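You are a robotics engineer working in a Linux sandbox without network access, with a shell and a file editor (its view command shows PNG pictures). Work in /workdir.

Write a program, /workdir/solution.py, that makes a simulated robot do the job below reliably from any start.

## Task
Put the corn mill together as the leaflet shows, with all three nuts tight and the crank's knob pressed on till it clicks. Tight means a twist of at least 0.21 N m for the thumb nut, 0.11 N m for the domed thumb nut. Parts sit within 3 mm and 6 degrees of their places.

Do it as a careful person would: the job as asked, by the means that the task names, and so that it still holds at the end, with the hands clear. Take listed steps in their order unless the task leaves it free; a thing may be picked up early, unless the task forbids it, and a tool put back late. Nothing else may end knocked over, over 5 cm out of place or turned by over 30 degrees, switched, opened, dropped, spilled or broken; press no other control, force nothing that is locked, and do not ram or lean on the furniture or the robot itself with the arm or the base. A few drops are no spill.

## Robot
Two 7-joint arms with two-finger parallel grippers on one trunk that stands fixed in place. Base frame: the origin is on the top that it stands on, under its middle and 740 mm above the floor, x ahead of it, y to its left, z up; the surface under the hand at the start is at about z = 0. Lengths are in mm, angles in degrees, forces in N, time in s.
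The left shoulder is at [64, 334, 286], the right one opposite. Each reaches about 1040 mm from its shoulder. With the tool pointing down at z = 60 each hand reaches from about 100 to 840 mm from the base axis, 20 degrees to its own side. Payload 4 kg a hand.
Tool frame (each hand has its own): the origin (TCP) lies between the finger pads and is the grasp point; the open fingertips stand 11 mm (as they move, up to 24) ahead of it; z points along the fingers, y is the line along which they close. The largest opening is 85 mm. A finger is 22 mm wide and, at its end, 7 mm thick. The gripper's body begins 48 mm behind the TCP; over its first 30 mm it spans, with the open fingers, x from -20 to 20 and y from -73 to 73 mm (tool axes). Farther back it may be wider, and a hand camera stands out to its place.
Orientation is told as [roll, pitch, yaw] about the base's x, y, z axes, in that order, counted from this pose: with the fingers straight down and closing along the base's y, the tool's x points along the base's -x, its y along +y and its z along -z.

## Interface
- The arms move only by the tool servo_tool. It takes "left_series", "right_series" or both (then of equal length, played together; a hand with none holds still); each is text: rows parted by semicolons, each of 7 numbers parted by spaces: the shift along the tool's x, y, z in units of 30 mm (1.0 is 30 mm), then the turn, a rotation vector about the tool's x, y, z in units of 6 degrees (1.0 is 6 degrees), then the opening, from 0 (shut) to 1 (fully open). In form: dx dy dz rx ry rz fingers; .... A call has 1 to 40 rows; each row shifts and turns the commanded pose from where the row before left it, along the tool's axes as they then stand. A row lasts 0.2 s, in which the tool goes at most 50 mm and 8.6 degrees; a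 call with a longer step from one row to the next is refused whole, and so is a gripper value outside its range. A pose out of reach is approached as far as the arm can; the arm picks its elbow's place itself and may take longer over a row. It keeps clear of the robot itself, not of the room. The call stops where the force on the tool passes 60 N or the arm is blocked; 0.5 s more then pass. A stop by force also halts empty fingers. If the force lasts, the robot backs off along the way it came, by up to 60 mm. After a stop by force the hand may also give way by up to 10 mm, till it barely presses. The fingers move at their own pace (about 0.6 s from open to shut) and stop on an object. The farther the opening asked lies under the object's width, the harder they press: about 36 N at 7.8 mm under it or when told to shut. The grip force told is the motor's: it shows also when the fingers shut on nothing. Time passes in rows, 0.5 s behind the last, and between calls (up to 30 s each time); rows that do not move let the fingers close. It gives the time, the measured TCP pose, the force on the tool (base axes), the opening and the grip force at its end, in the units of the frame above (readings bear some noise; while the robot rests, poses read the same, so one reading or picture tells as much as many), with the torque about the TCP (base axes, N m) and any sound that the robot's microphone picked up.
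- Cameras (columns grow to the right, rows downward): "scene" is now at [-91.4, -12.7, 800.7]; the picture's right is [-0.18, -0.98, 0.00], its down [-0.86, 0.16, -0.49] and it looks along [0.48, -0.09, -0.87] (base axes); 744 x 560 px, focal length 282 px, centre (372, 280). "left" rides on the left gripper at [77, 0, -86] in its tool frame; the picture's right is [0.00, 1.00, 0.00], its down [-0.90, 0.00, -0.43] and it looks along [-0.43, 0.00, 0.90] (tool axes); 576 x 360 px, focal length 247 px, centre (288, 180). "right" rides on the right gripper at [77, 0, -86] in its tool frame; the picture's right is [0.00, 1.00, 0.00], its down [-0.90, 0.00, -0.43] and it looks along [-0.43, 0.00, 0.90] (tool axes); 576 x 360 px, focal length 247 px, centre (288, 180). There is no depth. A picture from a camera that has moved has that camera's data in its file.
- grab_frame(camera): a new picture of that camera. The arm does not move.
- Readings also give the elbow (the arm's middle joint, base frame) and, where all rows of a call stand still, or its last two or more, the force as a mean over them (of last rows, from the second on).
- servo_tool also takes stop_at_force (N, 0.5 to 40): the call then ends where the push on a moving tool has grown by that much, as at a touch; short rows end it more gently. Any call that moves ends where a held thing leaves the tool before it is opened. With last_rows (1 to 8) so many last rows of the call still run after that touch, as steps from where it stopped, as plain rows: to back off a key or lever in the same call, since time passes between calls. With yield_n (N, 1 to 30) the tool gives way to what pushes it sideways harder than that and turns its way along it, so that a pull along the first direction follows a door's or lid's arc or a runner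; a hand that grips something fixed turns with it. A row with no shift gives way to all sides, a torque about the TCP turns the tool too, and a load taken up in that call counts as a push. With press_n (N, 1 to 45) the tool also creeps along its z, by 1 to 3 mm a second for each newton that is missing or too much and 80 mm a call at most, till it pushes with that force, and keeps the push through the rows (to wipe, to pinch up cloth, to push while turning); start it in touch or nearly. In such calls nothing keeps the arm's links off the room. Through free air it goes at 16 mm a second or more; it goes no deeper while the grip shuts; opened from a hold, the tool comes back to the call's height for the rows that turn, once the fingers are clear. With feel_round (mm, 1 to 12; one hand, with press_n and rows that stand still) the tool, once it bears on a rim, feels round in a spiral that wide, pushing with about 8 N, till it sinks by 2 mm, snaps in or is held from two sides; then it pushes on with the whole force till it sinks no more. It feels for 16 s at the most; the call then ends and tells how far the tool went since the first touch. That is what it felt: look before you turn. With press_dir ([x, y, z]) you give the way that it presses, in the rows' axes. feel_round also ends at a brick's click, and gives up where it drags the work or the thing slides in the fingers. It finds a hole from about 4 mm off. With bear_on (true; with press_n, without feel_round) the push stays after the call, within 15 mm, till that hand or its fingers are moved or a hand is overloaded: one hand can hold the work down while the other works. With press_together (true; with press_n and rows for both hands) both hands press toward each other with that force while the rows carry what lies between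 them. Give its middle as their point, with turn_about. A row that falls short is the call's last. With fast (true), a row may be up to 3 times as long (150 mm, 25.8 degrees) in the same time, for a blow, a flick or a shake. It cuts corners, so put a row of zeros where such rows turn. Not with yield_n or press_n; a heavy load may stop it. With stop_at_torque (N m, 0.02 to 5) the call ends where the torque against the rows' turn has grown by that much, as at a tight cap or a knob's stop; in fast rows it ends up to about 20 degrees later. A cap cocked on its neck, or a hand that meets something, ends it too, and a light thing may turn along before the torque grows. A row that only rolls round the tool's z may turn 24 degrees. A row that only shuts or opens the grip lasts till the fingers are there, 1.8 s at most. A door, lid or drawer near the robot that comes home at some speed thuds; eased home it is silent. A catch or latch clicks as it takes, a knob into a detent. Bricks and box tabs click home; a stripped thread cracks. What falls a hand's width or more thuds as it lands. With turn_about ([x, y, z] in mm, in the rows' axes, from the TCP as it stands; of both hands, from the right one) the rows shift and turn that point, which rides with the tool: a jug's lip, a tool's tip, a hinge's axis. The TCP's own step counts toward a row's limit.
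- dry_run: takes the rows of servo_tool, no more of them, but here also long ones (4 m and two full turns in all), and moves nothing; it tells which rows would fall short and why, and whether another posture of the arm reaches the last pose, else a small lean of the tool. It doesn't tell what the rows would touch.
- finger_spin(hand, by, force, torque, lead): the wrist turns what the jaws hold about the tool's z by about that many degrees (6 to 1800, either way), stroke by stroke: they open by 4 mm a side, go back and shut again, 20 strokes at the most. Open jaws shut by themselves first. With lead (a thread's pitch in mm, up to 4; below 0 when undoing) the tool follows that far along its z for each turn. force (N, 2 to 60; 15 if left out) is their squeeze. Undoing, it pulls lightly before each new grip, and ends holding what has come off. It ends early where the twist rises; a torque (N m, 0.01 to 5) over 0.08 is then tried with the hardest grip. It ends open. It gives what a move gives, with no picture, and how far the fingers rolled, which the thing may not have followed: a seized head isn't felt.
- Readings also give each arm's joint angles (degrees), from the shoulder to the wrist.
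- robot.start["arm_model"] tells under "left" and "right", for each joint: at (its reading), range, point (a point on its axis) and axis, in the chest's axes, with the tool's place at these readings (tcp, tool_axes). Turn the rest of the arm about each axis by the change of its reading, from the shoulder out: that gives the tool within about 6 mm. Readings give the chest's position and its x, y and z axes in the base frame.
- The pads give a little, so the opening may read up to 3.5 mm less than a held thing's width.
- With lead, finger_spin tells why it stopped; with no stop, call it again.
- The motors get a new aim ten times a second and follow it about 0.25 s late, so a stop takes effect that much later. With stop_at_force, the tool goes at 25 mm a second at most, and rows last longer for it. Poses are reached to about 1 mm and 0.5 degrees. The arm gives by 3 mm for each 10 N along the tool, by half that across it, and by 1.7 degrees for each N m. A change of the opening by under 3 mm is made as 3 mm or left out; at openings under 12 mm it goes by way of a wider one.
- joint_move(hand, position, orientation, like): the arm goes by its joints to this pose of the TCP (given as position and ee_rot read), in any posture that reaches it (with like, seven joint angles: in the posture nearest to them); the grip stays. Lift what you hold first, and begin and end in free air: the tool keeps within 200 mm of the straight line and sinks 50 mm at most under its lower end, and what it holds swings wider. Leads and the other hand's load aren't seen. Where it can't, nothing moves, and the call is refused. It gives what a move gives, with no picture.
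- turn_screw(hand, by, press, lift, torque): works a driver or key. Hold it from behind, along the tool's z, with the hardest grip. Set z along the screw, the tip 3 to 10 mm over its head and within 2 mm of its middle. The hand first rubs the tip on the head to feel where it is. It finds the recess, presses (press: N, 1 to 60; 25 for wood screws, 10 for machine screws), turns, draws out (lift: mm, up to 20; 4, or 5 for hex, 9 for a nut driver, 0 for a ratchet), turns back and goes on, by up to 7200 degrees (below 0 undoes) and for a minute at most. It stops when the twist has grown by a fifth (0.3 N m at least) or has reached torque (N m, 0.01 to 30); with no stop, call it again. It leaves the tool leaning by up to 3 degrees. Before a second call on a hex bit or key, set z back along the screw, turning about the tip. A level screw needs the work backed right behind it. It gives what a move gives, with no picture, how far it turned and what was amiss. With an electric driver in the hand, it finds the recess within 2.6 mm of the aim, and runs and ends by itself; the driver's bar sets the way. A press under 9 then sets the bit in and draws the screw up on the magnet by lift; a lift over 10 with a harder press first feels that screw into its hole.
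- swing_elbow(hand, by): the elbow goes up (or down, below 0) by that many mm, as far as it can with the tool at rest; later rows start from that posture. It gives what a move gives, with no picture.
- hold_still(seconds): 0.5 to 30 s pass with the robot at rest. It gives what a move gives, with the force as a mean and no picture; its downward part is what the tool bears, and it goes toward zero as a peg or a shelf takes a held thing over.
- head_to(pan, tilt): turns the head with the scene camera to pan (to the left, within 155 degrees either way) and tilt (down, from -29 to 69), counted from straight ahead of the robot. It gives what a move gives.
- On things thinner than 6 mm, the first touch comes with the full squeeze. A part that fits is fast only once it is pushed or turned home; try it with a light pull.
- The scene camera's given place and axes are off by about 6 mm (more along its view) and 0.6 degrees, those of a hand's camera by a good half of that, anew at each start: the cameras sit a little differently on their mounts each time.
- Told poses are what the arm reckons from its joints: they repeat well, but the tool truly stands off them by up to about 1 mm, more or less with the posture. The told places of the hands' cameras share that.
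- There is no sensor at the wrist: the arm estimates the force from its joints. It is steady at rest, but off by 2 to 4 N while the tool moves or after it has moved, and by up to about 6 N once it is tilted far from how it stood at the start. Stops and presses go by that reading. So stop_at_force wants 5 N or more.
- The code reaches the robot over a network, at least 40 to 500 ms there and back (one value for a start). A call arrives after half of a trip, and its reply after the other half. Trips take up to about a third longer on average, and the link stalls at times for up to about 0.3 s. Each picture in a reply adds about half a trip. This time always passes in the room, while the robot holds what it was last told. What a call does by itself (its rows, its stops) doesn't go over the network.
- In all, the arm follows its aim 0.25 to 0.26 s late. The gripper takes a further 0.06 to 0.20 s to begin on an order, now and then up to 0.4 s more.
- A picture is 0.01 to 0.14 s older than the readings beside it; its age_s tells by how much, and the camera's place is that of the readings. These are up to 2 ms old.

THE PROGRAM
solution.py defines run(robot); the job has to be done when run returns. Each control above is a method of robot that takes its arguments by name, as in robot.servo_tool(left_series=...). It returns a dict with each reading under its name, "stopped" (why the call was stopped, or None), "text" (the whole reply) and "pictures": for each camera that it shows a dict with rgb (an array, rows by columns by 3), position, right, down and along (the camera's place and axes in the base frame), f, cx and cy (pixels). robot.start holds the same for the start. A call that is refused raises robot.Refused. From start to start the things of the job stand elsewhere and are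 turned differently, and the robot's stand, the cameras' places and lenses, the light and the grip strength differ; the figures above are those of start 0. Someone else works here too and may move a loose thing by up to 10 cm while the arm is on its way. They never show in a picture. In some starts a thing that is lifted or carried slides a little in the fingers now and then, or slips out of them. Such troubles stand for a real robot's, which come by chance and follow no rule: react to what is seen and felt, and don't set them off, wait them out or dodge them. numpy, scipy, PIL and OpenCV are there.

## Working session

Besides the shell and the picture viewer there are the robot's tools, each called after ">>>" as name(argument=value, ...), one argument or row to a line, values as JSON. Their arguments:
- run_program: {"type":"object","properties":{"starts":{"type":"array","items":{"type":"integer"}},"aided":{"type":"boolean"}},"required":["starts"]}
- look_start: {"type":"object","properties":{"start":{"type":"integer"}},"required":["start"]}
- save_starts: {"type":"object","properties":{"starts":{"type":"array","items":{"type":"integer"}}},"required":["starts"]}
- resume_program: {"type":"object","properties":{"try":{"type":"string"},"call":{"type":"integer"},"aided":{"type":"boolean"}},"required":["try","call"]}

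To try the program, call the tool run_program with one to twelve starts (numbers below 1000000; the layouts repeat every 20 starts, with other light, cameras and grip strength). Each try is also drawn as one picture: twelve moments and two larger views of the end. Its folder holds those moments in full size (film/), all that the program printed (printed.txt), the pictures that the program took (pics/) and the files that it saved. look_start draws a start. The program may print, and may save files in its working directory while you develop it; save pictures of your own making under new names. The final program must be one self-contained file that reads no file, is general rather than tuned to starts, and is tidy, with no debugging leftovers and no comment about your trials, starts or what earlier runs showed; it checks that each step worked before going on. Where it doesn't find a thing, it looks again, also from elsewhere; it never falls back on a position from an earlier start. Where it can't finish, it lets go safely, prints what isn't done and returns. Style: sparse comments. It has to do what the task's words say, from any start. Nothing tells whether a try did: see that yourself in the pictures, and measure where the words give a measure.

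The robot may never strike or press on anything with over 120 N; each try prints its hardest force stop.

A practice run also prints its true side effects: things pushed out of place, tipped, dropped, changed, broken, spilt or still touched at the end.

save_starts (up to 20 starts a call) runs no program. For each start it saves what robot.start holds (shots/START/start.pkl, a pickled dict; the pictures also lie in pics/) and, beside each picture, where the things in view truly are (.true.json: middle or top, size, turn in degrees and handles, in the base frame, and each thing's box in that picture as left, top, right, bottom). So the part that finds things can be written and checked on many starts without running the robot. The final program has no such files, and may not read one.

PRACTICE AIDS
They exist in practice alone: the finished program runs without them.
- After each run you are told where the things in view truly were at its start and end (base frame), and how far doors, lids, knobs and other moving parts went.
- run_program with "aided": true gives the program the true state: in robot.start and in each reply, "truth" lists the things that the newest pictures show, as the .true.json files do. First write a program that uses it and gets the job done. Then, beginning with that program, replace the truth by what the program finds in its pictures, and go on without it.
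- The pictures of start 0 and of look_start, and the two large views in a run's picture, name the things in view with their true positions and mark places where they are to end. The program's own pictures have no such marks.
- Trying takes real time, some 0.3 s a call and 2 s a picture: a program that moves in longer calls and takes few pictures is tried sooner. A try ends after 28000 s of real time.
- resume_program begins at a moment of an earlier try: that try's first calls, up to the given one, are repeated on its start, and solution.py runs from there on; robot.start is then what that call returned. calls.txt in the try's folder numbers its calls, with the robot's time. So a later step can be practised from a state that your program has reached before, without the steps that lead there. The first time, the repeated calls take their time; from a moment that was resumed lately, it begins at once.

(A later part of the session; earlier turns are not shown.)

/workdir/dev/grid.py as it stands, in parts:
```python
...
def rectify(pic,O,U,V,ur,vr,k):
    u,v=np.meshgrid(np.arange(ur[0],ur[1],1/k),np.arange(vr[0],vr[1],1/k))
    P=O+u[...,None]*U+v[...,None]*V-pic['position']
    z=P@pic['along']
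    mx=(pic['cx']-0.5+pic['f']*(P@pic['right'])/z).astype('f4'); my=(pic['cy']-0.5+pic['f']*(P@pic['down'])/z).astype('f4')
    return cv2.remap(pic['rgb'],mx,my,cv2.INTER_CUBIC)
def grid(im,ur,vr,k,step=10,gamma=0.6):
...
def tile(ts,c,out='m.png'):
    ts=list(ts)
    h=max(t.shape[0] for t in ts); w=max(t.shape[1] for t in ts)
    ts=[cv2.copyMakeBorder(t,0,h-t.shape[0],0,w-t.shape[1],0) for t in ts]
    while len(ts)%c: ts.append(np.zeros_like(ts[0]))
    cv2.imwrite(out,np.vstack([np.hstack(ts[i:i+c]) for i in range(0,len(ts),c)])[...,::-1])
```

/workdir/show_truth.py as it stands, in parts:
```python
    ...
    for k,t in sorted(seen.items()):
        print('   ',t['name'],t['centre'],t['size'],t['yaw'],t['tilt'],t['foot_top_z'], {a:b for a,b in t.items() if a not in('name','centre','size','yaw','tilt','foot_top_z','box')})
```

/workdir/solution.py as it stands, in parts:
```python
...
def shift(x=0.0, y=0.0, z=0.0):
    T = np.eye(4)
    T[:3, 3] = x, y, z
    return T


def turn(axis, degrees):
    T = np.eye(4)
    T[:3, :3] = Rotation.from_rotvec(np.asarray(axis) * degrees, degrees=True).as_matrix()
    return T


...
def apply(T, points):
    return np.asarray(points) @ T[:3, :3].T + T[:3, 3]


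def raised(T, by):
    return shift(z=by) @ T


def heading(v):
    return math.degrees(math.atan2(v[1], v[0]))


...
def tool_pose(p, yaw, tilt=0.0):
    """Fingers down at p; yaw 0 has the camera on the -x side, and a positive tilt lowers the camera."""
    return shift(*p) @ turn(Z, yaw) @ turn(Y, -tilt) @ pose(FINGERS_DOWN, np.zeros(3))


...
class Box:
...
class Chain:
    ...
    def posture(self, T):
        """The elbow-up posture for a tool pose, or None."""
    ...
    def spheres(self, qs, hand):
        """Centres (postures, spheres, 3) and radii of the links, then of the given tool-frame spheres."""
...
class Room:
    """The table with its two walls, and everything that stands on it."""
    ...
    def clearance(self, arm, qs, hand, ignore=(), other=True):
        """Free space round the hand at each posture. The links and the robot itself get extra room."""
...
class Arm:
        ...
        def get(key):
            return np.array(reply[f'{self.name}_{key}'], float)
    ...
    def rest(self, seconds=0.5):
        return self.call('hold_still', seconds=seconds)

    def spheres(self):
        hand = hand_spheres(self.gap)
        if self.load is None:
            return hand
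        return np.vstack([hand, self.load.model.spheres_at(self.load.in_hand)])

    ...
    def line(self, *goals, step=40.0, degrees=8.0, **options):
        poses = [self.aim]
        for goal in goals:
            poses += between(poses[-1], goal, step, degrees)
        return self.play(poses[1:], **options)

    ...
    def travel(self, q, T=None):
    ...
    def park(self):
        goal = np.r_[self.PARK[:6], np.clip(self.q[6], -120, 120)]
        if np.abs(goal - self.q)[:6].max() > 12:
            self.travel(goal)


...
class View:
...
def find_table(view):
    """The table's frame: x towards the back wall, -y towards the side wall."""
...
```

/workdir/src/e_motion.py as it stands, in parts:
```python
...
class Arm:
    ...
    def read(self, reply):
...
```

View /workdir/m.png

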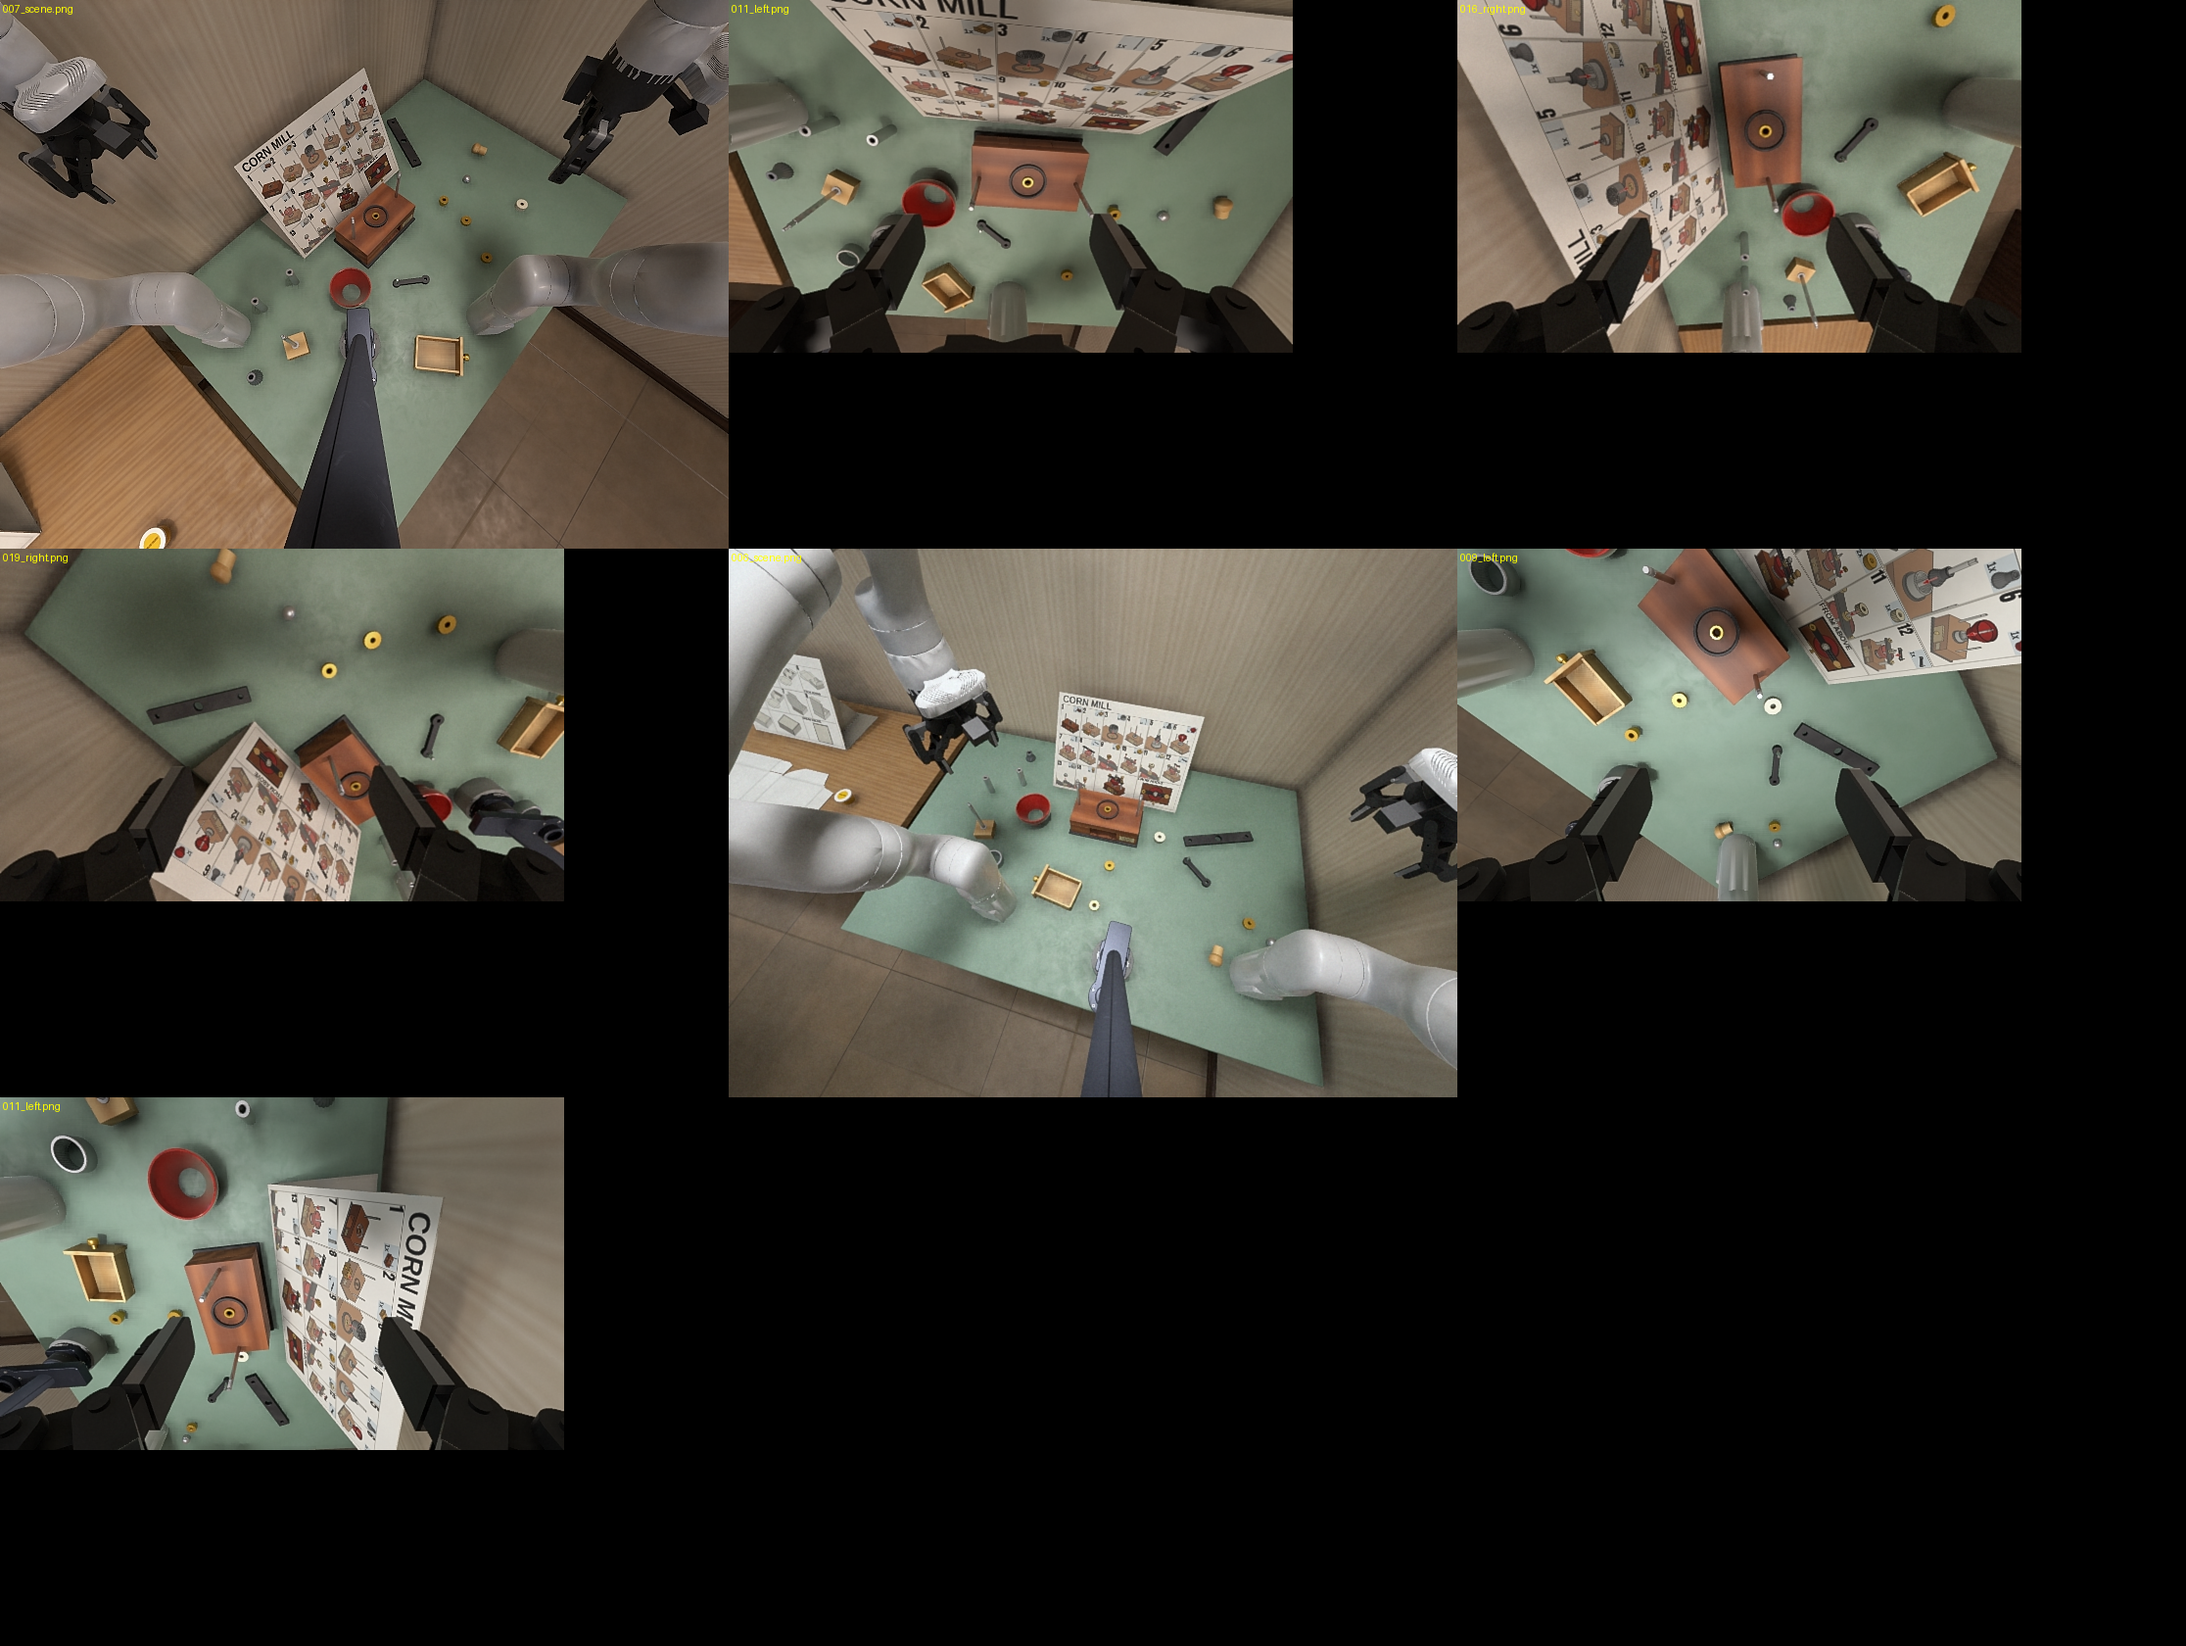

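```bash
cd /workdir; cat > dev/run_side.py <<'E'

import pickle
np.set_printoptions(precision=1,suppress=True,linewidth=150)
class BT:
    def __init__(s, t):
        s.name = t['name']; s.centre = np.array(t['centre'], float); sz = np.array(t['size']) / 2
        if s.name == 'crank knob': sz = np.array([25, 25, 18])
        T = shift(*s.centre) @ turn(Z, t['yaw'])
        s.T = T
        s.boxes = [Box((-sz[0], sz[0]), (-sz[1], sz[1]), (-sz[2], sz[2]), T=T)]
        if s.name == 'corn mill case':
            s.boxes = [Box((-108, 108), (-68, 68), (-88, -4), T=T), Box((82, 94), (-5, 5), (-88, 88), T=T), Box((-94, -82), (-5, 5), (-88, 88), T=T)]
        if s.name == 'leaflet':
            s.boxes = [Box((-210, 210), (0, 150), (0, 297), T=T @ shift(0, -96, -133) @ turn(X, -27))]
        s.model = s; s.radius = np.linalg.norm(sz)
    def distance(s, p): return np.min([b.distance(p) for b in s.boxes], 0)
def run(robot):
    room = Room(find_table(View(robot.start['pictures']['scene'])))
    arms = [Arm(robot, n, room) for n in ('left', 'right')]
    log = []; seen = {}
    def note(o):
        for t in o['truth']: seen[(t['name'], round(t['centre'][0] / 9), round(t['centre'][1] / 9))] = t
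    note(robot.start)
    def snap(cam, a=None, tag=''):
        if a: a.rest()
        o = robot.grab_frame(camera=cam); note(o)
        log.append(dict(tag=tag, hand=cam, T=a and a.T, q=[b.q for b in arms], gap=a and a.gap, pic=o['pictures'][cam], truth=o.get('truth')))
    for a in arms:
        if a.T[2,3] < 330: a.line(raised(a.T, 330 - a.T[2,3]))
    for a in arms: a.park()
    snap('scene')
    room.things = [BT(t) for t in seen.values()]
    print([t.name for t in room.things])
    def view(tag, target, dist, tilts, yaws, below=8):
        best = None
        for a in arms:
            for tilt in tilts:
                for yaw in yaws:
                    T = tool_pose([0, 0, 0], yaw, tilt)
                    cam = apply(T, [77, 0, -86]); ang = math.radians(25.5 - below)
                    d = T[:3, :3] @ [-math.sin(ang), 0, math.cos(ang)]
                    T = shift(*(np.array(target) - d * dist - cam)) @ T
                    q = a.chain.posture(T)
                    if q is None: continue
                    h = a.spheres()
                    if (apply(T, h[:, :3])[:, 2] - h[:, 3]).min() < 8: continue
                    ups = [a.chain.posture(raised(T, z)) for z in np.linspace(0, max(0, 270 - T[2, 3]), 8)]
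                    if any(u is None for u in ups): continue
                    c = room.clearance(a, np.array(ups), h, other=False).min()
                    ray = np.linspace(apply(T, [77, 0, -86]), target, 30)
                    if any(t.distance(ray).min() < 15 for t in room.things if t.name not in tag and not (t.name == 'spindle holder' and tag == 'spindle')): continue
                    sc = min(c, 25) - abs(q[6]) / 30 - abs(tilt - tilts[0]) / 2
                    if c > 9 and (best is None or sc > best[0]): best = (sc, a, T, ups[-1])
        if best is None: print('no view', tag); return
        _, a, T, q = best
        arms[a is arms[0]].park()
        up = raised(T, max(0, 270 - T[2, 3]))
        try:
            print(tag, a.name, a.travel(q, up), a.line(T), T[:3, 3])
        except Trouble as e:
            print(e); return
        snap(a.name, a, tag); a.line(up)
    al = range(0, 360, 15)
    for z in (150, 500):
        view('mast', [-30, 0, z], 330, (64, 50), range(-135, -89, 15))
    view('mast', [0, 0, 250], 330, (64, 50), (180, 165, 195))
    done = set()
    for t in room.things:
        if t.name in ('leaflet', 'spindle holder') or t.name in done: continue
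        done.add(t.name)
        yaw = heading(t.T[:3, 0])
        if t.name == 'corn mill case':
            view(t.name, apply(t.T, [0, -64, -50]), 170, (45, 35, 25), [yaw + 90])
            view(t.name, apply(t.T, [0, 0, 20]), 200, (40, 30, 20), [yaw + 90])
            view(t.name, apply(t.T, [88, 0, 70]), 115, (60, 50, 40), al)
            view(t.name, apply(t.T, [0, 0, -10]), 120, (10, 0), al)
        elif t.name == 'spindle':
            view(t.name, t.centre + [0, 0, 62], 115, (62, 55, 45), al)
            view(t.name, t.centre + [0, 0, -30], 150, (50, 40, 30), al)
        elif t.name in ('meal drawer', 'crank', 'bridge'):
            view(t.name, t.centre, 160, (45, 35, 25), [yaw, yaw + 180])
            view(t.name, t.centre, 160, (45, 35, 25), [yaw + 90, yaw - 90])
            view(t.name, t.centre, 160, (0, -10), al, 15)
        else:
            view(t.name, t.centre, 150 if t.name == 'hopper' else 120, (48, 42, 35, 25), al)
            view(t.name, t.centre + [0, 0, t.centre[2]], 130, (0, -10), al, 15)
    pickle.dump(dict(log=log, table=room.table, start={k:v for k,v in robot.start.items()}), open('log.pkl', 'wb'))
E
cat src/[a-f]*.py dev/run_side.py > solution.py; python3 -c "import solution"
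```

```text
(no output)
```

>>> run_program(
  starts=[6,10],
  aided=true,
)

```text
start 6: the program ran to its end; ended at 373 s after 182 calls; force stops 0; side effects: none; picture: runs/007_start6/film.png
truly, at the start (base frame, mm): corn mill case middle [416.0, 72.0, 88.0], turned -91.0 degrees; meal drawer middle [173.0, 36.0, 22.0], turned -83.0 degrees; ring burr middle [294.0, 280.0, 13.0], turned -169.0 degrees; spindle middle [313.0, 383.0, 84.0], turned -125.0 degrees; hopper middle [412.0, 256.0, 29.0], turned -87.0 degrees; bridge middle [607.0, -313.0, 6.0], turned -90.0 degrees; brass bush middle [302.0, -22.0, 12.0], turned 73.0 degrees; setting ring middle [373.0, -135.0, 8.0], turned -166.0 degrees; crank middle [177.0, -223.0, 16.0], turned 112.0 degrees; sleeve middle [504.0, 402.0, 38.0], turned -87.0 degrees; sleeve middle [521.0, 356.0, 38.0], turned -81.0 degrees; thumb nut middle [437.0, -163.0, 8.0], turned -114.0 degrees; thumb nut middle [506.0, -314.0, 8.0], turned 133.0 degrees; domed thumb nut middle [157.0, -108.0, 10.0], turned 92.0 degrees; crank knob middle [335.0, -281.0, 15.0], turned 77.0 degrees; leaflet middle [634.0, 63.0, 133.0], turned -90.0 degrees
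truly, at the end (base frame, mm): corn mill case middle [416.0, 72.0, 88.0], turned -91.0 degrees; meal drawer middle [173.0, 36.0, 22.0], turned -83.0 degrees; ring burr middle [294.0, 280.0, 13.0], turned -169.0 degrees; spindle middle [313.0, 383.0, 84.0], turned -125.0 degrees; cone burr middle [417.0, 617.0, 16.0], turned -144.0 degrees; hopper middle [412.0, 256.0, 29.0], turned -87.0 degrees; bridge middle [607.0, -313.0, 6.0], turned -90.0 degrees; brass bush middle [302.0, -22.0, 12.0], turned 73.0 degrees; setting ring middle [373.0, -135.0, 8.0], turned -166.0 degrees; crank middle [177.0, -223.0, 16.0], turned 112.0 degrees; sleeve middle [504.0, 402.0, 38.0], turned -87.0 degrees; sleeve middle [521.0, 356.0, 38.0], turned -81.0 degrees; thumb nut middle [437.0, -163.0, 8.0], turned -114.0 degrees; thumb nut middle [506.0, -314.0, 8.0], turned 133.0 degrees; domed thumb nut middle [157.0, -108.0, 10.0], turned 92.0 degrees; crank knob middle [335.0, -281.0, 15.0], turned 77.0 degrees
['corn mill case', 'meal drawer', 'ring burr', 'spindle', 'hopper', 'bridge', 'brass bush', 'setting ring', 'crank', 'sleeve', 'sleeve', 'thumb nut', 'thumb nut', 'domed thumb nut', 'crank knob', 'leaflet', 'cone burr']
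mast left None None [122.3 152.3 230.3]
no view mast
mast right None None [208.  -55.7 330.3]
corn mill case left None None [329.5  73.5 115.2]
corn mill case left None None [361.6  72.9 199.1]
corn mill case left None None [415.1 -16.3 206.6]
corn mill case right None None [398.3  41.4 113.1]
meal drawer right None None [173.2  34.1  94.6]
meal drawer left None None [187.4  37.8  93.1]
meal drawer right None None [173.  -11.8  93.3]
ring burr left None None [297.1 285.4  62.4]
refused 0 it found no way there; nothing moved
refused 1 it found no way there; nothing moved
refused 2 it found no way there; nothing moved
the right arm finds no way: it found no way there; nothing moved
spindle left None None [313.9 383.5 194.6]
spindle left None None [335.4 389.  115.1]
hopper left None None [412.  277.1  90.9]
hopper left None None [360.5 269.8  99.8]
bridge right None None [ 607.  -315.    78.6]
no view bridge
bridge right None None [ 559.2 -313.    77.3]
brass bush right None None [326.2 -15.5  55.1]
brass bush right None None [275.3 -68.2  65.8]
setting ring right None None [ 371.4 -129.    57.4]
setting ring right None None [ 326.8 -161.7   57.8]
no view crank
crank right None None [ 201.7 -213.    83.5]
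crank left None None [ 219.1 -180.9   77.9]
sleeve left None None [508.4 397.6  87.4]
sleeve left None None [452.5 388.2 117.8]
thumb nut right None None [ 438.6 -157.    57.4]
thumb nut right None None [ 390.8 -189.7   57.8]
domed thumb nut right None None [ 151.6 -104.9   59.4]
domed thumb nut right None None [ 208.5 -121.8   61.8]
crank knob right None None [ 329.  -279.4   64.4]
crank knob left None None [ 308.3 -234.8   71.8]
cone burr left None None [418.6 623.   65.4]
cone burr left None None [379.3 579.3  73.8]

start 10: the program ran to its end; ended at 407 s after 176 calls; force stops 0; side effects: none; picture: runs/007_start10/film.png
truly, at the start (base frame, mm): corn mill case middle [269.0, -94.0, 88.0], turned 171.0 degrees; meal drawer middle [188.0, 93.0, 22.0], turned -125.0 degrees; ring burr middle [276.0, 417.0, 13.0], turned 105.0 degrees; spindle middle [282.0, 327.0, 84.0], turned -71.0 degrees; cone burr middle [403.0, 249.0, 16.0], turned 59.0 degrees; hopper middle [424.0, 90.0, 29.0], turned -109.0 degrees; bridge middle [405.0, -352.0, 6.0], turned -171.0 degrees; brass bush middle [599.0, -359.0, 12.0], turned -154.0 degrees; setting ring middle [185.0, -310.0, 8.0], turned -131.0 degrees; crank middle [333.0, -227.0, 16.0], turned -179.0 degrees; sleeve middle [550.0, 226.0, 38.0], turned -107.0 degrees; sleeve middle [371.0, 301.0, 38.0], turned -86.0 degrees; thumb nut middle [399.0, -436.0, 8.0], turned 168.0 degrees; thumb nut middle [358.0, -539.0, 8.0], turned -18.0 degrees; domed thumb nut middle [542.0, -439.0, 10.0], turned -72.0 degrees; leaflet middle [631.0, -74.0, 133.0], turned -88.0 degrees
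truly, at the end (base frame, mm): corn mill case middle [269.0, -94.0, 88.0], turned 171.0 degrees; meal drawer middle [188.0, 93.0, 22.0], turned -125.0 degrees; ring burr middle [276.0, 417.0, 13.0], turned 105.0 degrees; spindle middle [282.0, 327.0, 84.0], turned -71.0 degrees; cone burr middle [403.0, 249.0, 16.0], turned 59.0 degrees; hopper middle [424.0, 90.0, 29.0], turned -109.0 degrees; bridge middle [405.0, -352.0, 6.0], turned -171.0 degrees; brass bush middle [599.0, -359.0, 12.0], turned -154.0 degrees; setting ring middle [185.0, -310.0, 8.0], turned -131.0 degrees; crank middle [333.0, -227.0, 16.0], turned -179.0 degrees; sleeve middle [550.0, 226.0, 38.0], turned -107.0 degrees; sleeve middle [371.0, 301.0, 38.0], turned -86.0 degrees; thumb nut middle [399.0, -436.0, 8.0], turned 168.0 degrees; thumb nut middle [358.0, -539.0, 8.0], turned -18.0 degrees; domed thumb nut middle [542.0, -439.0, 10.0], turned -72.0 degrees; crank knob middle [177.0, -449.0, 15.0], turned 146.0 degrees
['corn mill case', 'meal drawer', 'ring burr', 'spindle', 'cone burr', 'hopper', 'bridge', 'brass bush', 'setting ring', 'crank', 'sleeve', 'sleeve', 'thumb nut', 'thumb nut', 'domed thumb nut', 'leaflet', 'spindle holder']
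mast left None None [122.3 152.3 230.3]
no view mast
mast left None None [208.   55.7 330.3]
corn mill case left None None [284.6   4.3 110.1]
corn mill case right None None [277.5 -40.3 199.1]
corn mill case right None None [181.5 -80.6 206.6]
corn mill case left None None [244.  -69.  113.1]
meal drawer left None None [203.3 114.8  89.5]
meal drawer left None None [199.9  84.7  93.1]
meal drawer right None None [188.   45.2  93.3]
ring burr left None None [279.1 411.6  62.4]
ring burr left None None [262.2 468.5  67.8]
spindle left None None [283.  327.  194.6]
spindle left None None [305.2 327.  115.1]
cone burr left None None [395.  257.   64.5]
cone burr right None None [389.2 197.5  73.8]
hopper left None None [402.9  90.   90.9]
hopper left None None [377.8 116.7  99.8]
bridge right None None [ 419.4 -349.7   77.1]
bridge right None None [ 409.2 -378.3   73.5]
bridge right None None [ 357.2 -352.    77.3]
brass bush right None None [ 602.1 -353.6   61.4]
brass bush right None None [ 547.5 -372.8   65.8]
setting ring right None None [ 179.  -311.6   57.4]
refused 0 it found no way there; nothing moved
refused 1 it found no way there; nothing moved
refused 2 it found no way there; nothing moved
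the left arm finds no way: it found no way there; nothing moved
no view crank
crank right None None [ 333.5 -253.7   83.5]
crank right None None [ 291.6 -250.9   87.3]
sleeve left None None [556.2 226.   87.4]
sleeve left None None [498.5 239.8 117.8]
thumb nut right None None [ 400.6 -442.    57.4]
thumb nut right None None [ 347.5 -422.2   57.8]
domed thumb nut right None None [ 547.4 -442.1   59.4]
domed thumb nut right None None [ 490.5 -425.2   61.8]
```

```bash
cd /workdir; python3 - <<'E'
import sys; sys.path.insert(0,'dev')
from grid import *
log=pickle.load(open('runs/007_start6/log.pkl','rb'))['log']
ts=[]
for e in log:
    if e['tag']=='mast':
        pic=e['pic']; print(pic['position'],pic['along'])
        if abs(pic['along'][1])>.5: ur=(-250,200);vr=(-500,30); im=rectify(pic,np.zeros(3),np.array([1.,0,0]),np.array([0,0,-1.]),ur,vr,1.5)
        else: ur=(-200,200);vr=(-500,30); im=rectify(pic,np.zeros(3),np.array([0,1.,0]),np.array([0,0,-1.]),ur,vr,1.5)
        ts.append(grid(im,ur,vr,1.5,20))
ts.append(np.vstack([e['pic']['rgb'][::-1,::-1] for e in log if e['tag']=='mast']))
tile(ts,3)
E
```

```text
[201.  231.1 197.9] [-0.7098 -0.7043 -0.0079]
[315.9 -84.  299. ] [-0.967   0.2546 -0.0133]
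```

View /workdir/m.png

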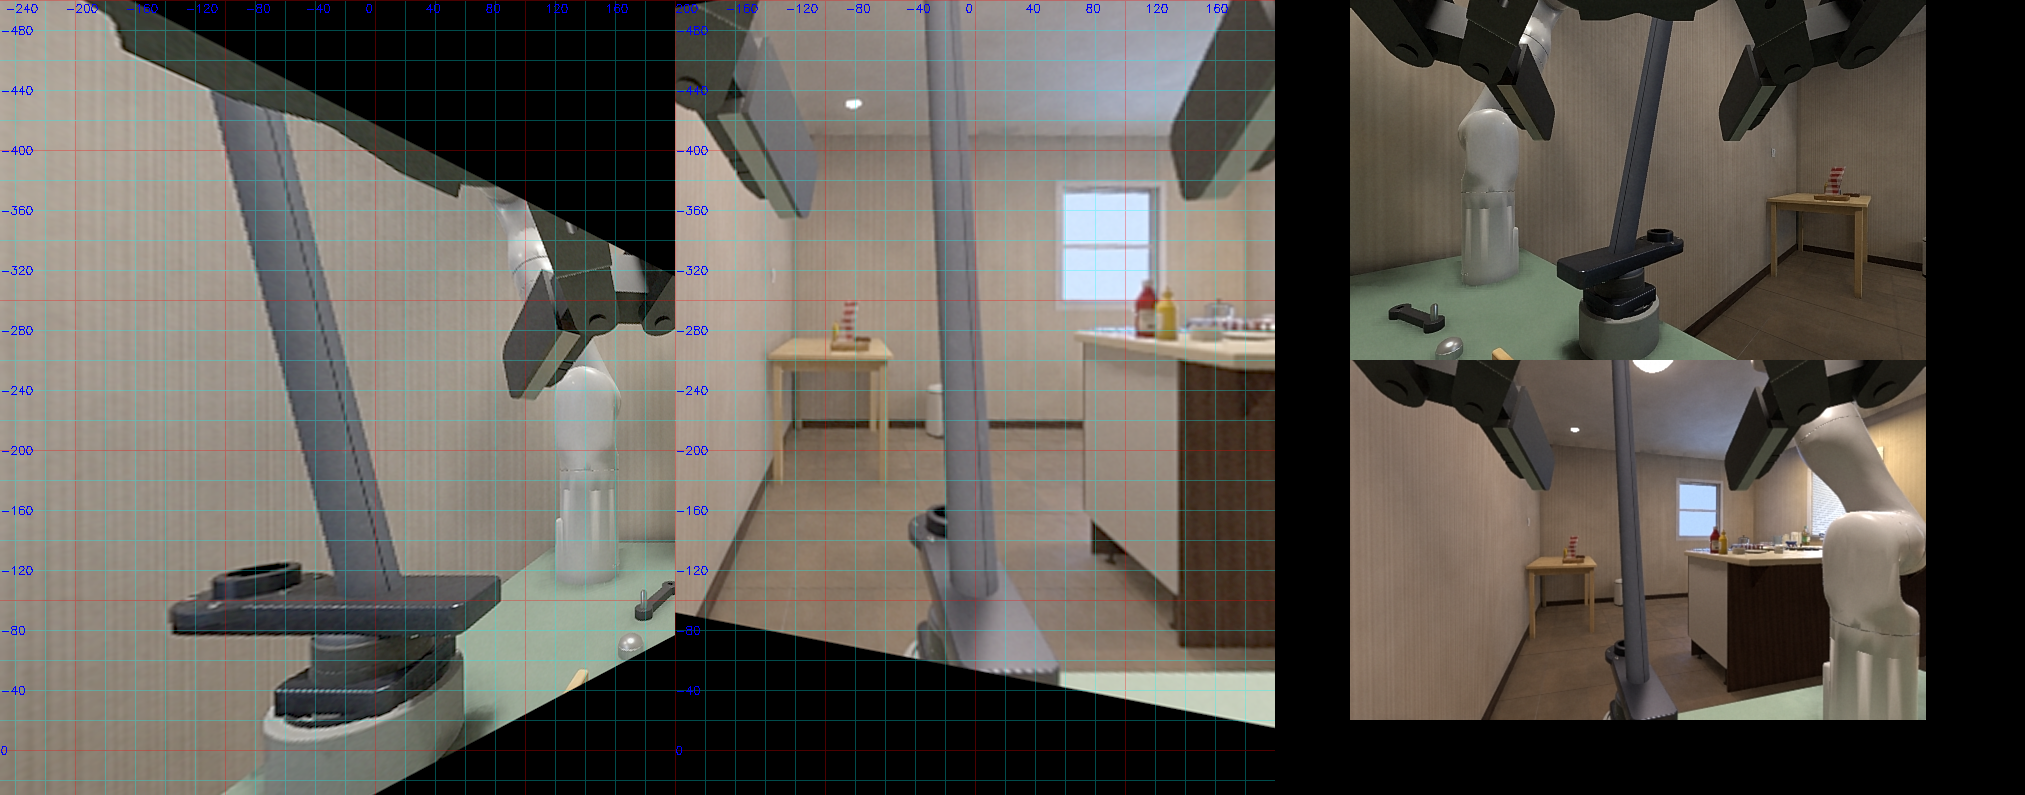

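```bash
cd /workdir; cat > dev/side.py <<'E'
import sys; sys.path.insert(0,'dev')
from grid import *
ts=[]
for run in sys.argv[1].split(','):
  log=pickle.load(open(f'runs/{run}/log.pkl','rb'))['log']
  for e in log:
    if e['tag'] in sys.argv[2].split(','):
        pic=e['pic']
        if pic['along'][2]<-.8: continue
        t=min([t for t in e['truth'] if t['name']==e['tag']],key=lambda t:np.linalg.norm(np.array(t['centre'])-e['T'][:3,3]))
        c=np.array(t['centre']); c[2]=0
        d=c-pic['position']; d[2]=0; d/=np.linalg.norm(d); U=np.cross(d,[0,0,1.])
        w=int(max(t['size'][:2])*.5+12); h=int(t['foot_top_z'][1])
        ur=(-w,w); vr=(-h-12,12)
        if e['tag']=='spindle':
            ur=(-30,30); vr=(-170,-115) if pic['position'][2]>150 else (-60,5)
        k=470/max(2*ur[1],vr[1]-vr[0])
        im=grid(rectify(pic,c,U,np.array([0,0,-1.]),ur,vr,k),ur,vr,k,5,.8)
        cv2.putText(im,e['tag'],(40,30),0,0.5,(255,255,0)); ts.append(im)
tile(ts,4)
E
python3 dev/side.py 007_start6,007_start10 "ring burr,spindle,hopper,brass bush,cone burr"; cp m.png m0.png; python3 dev/side.py 007_start6,007_start10 "setting ring,sleeve,thumb nut,domed thumb nut"
```

```text
(no output)
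```

View /workdir/m0.png

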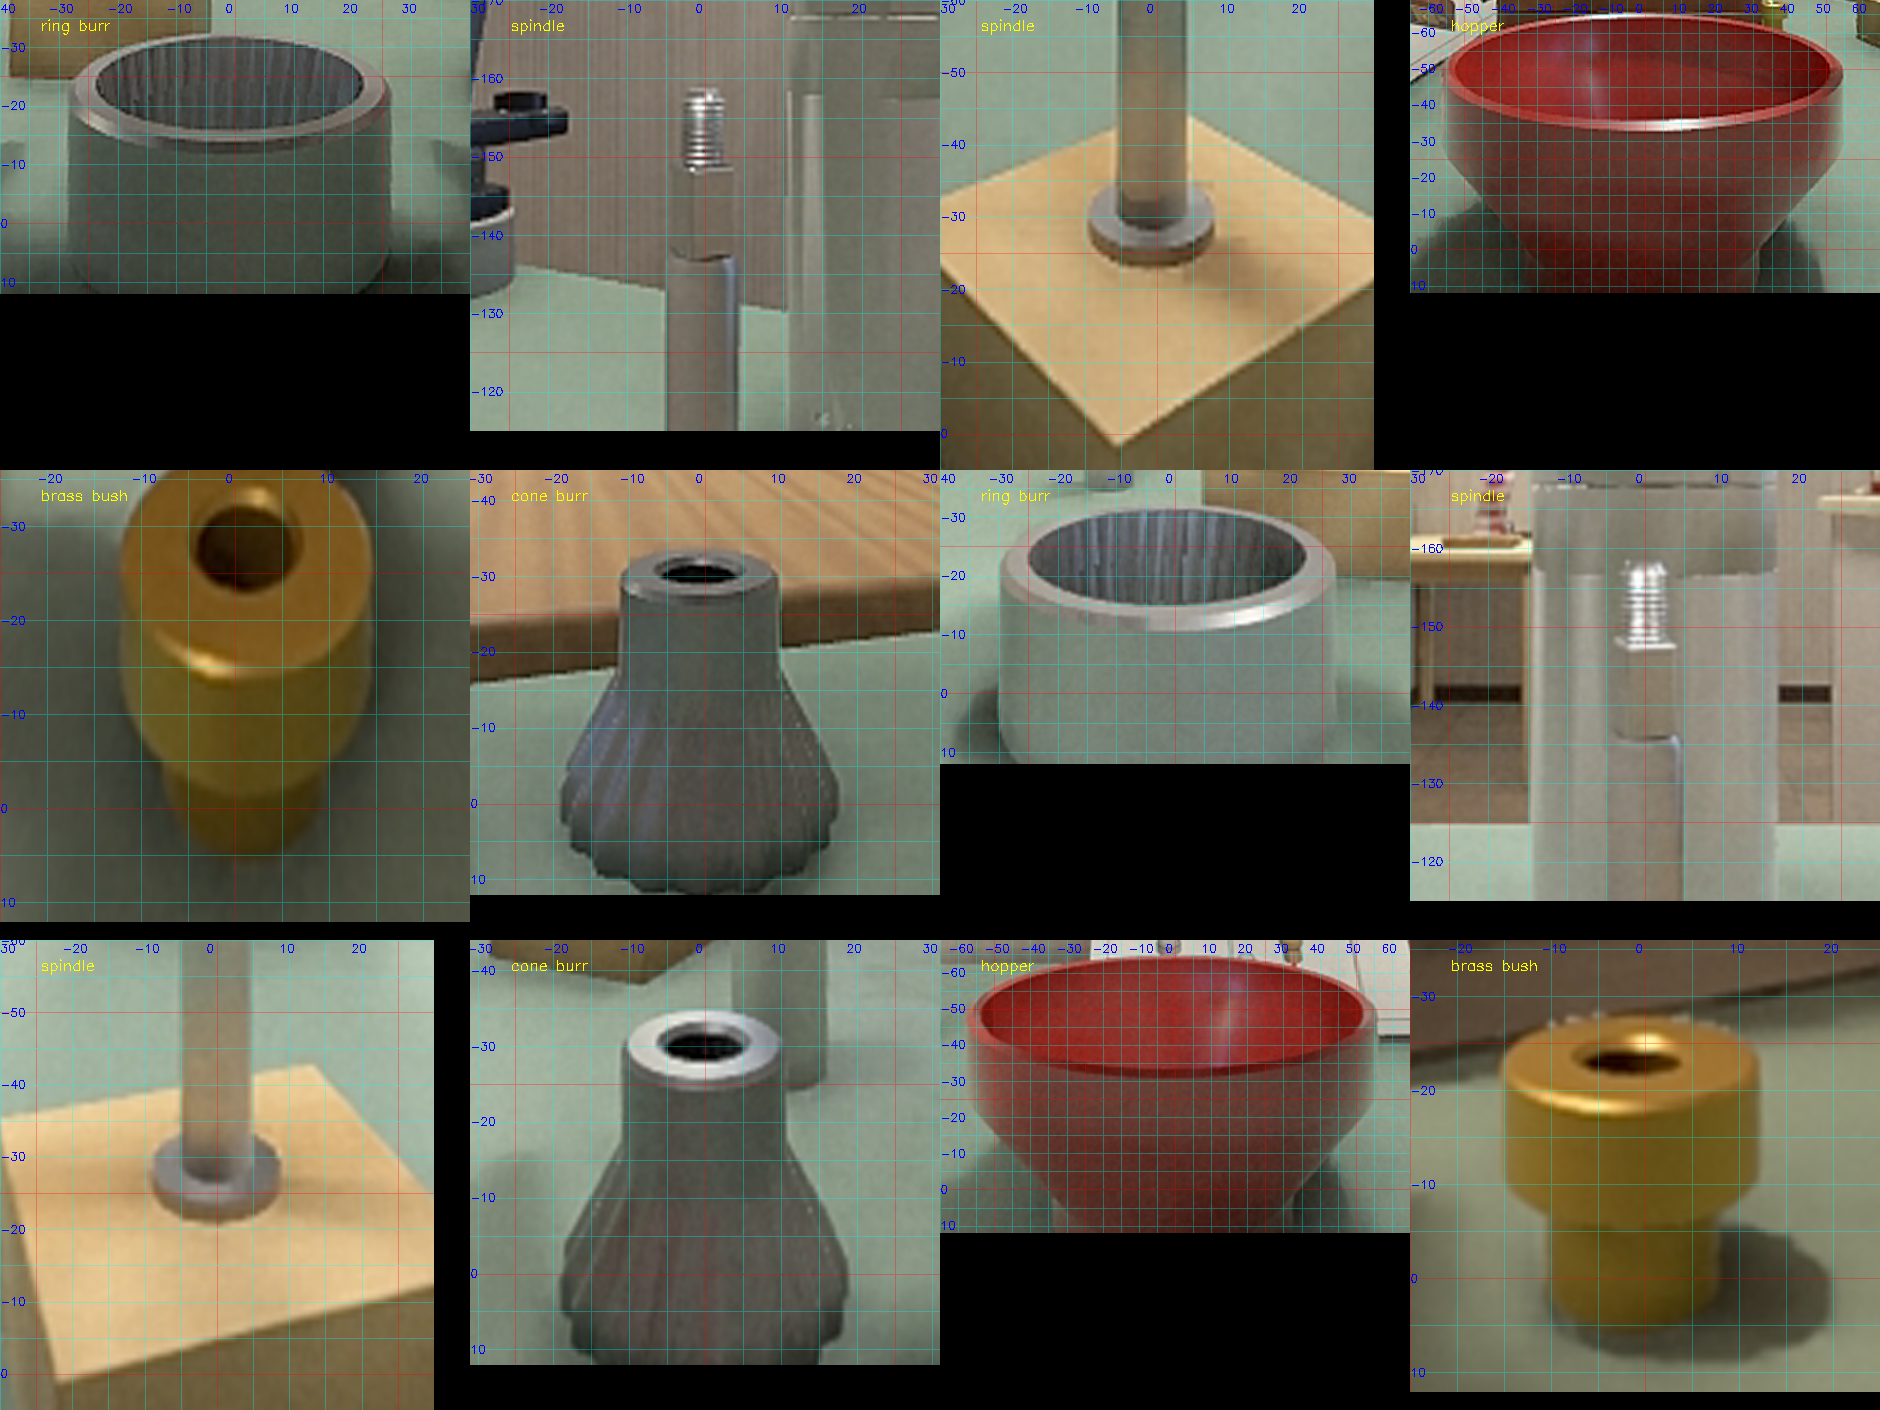

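View /workdir/m.png

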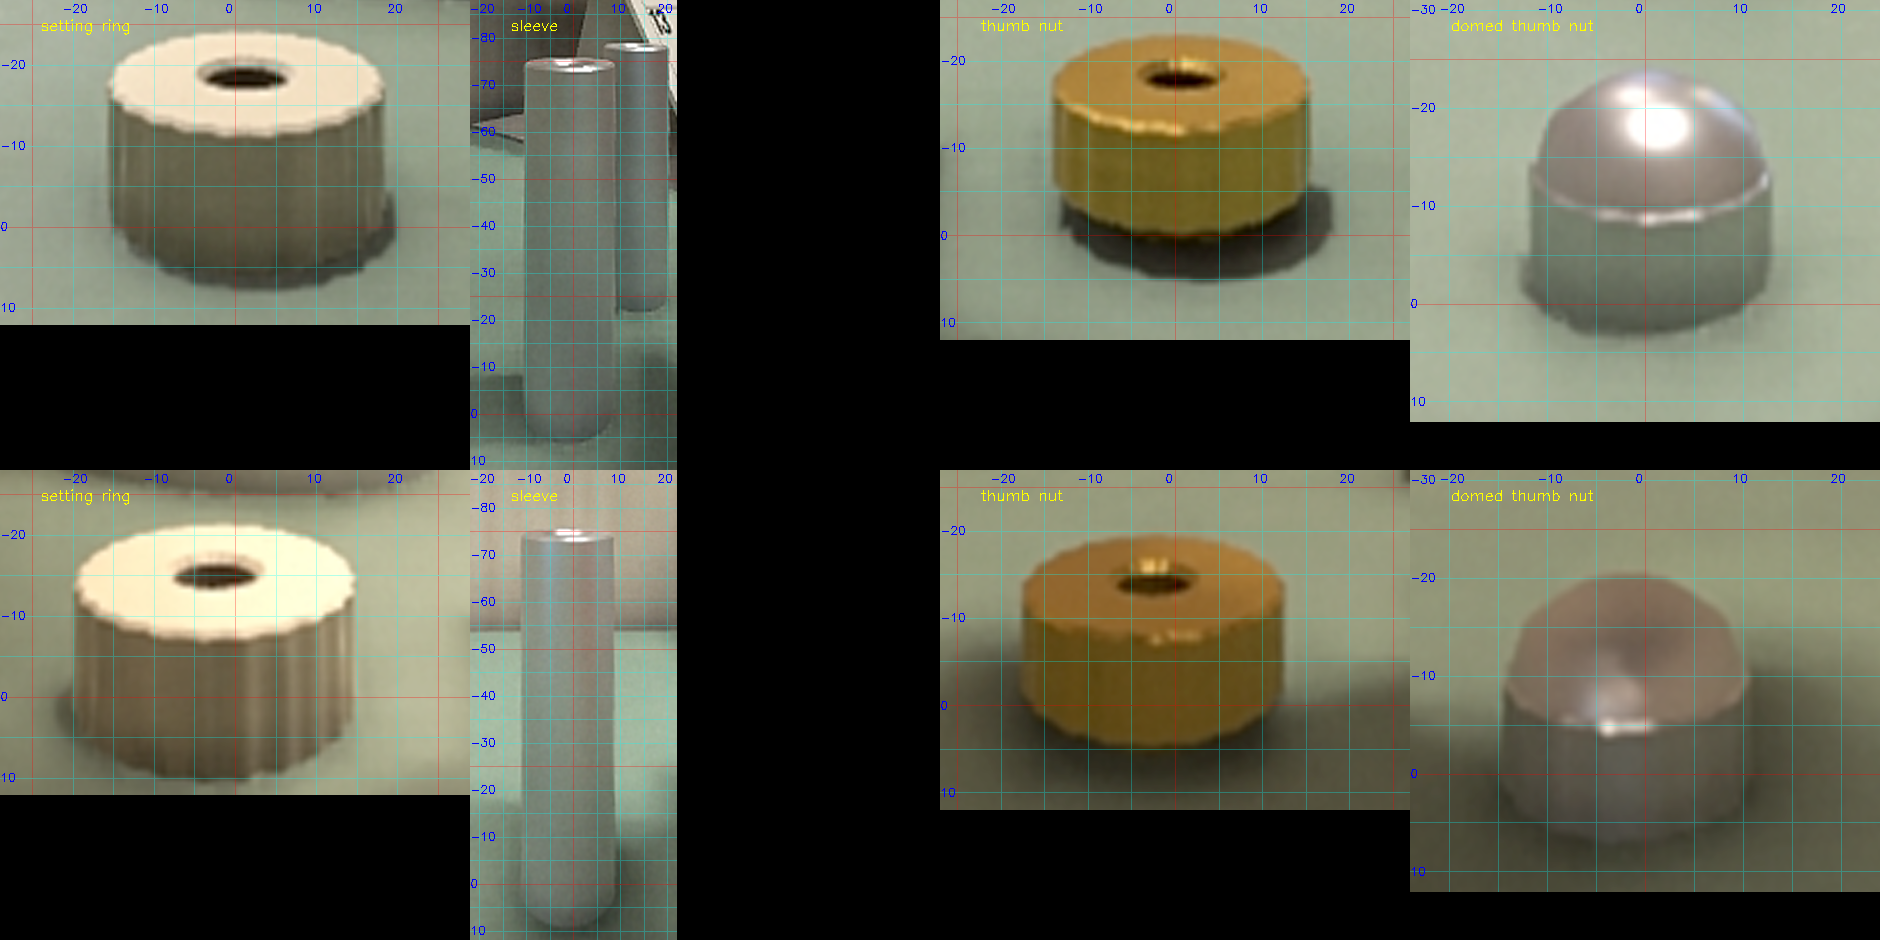

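```bash
cd /workdir; python3 - <<'E'
import sys; sys.path.insert(0,'dev')
from grid import *
exec(open('src/a_geom.py').read())
ts=[]
log=pickle.load(open('runs/007_start6/log.pkl','rb'))['log']
def go(tag,i,O,U,V,ur,vr,k,step=5):
    e=[e for e in log if e['tag']==tag][i]
    t=[t for t in e['truth'] if t['name']==tag][0]
    T=shift(*t['centre'][:2])@turn(Z,t['yaw'])
    ts.append(grid(rectify(e['pic'],apply(T,O),T[:3,:3]@U,T[:3,:3]@V,ur,vr,k),ur,vr,k,step,.7))
go('corn mill case',0,[0,-64,0],X,-Z,(-115,115),(-90,15),4)
go('corn mill case',3,[0,0,70],X,-Y,(-115,115),(-70,70),4)
go('meal drawer',0,[0,0,0],Y,-Z,(-75,75),(-70,35),5)
go('meal drawer',1,[0,-45,0],X,-Z,(-75,75),(-70,35),5)
go('meal drawer',2,[0,0,36],Y,X,(-85,85),(-55,55),5)
e=[e for e in log if e['tag']=='corn mill case'][2]; ts.append(cv2.resize(e['pic']['rgb'][::-1,::-1][100:300,140:440],None,fx=3,fy=3,interpolation=cv2.INTER_CUBIC))
tile(ts,2)
E
```

```text
(no output)
```

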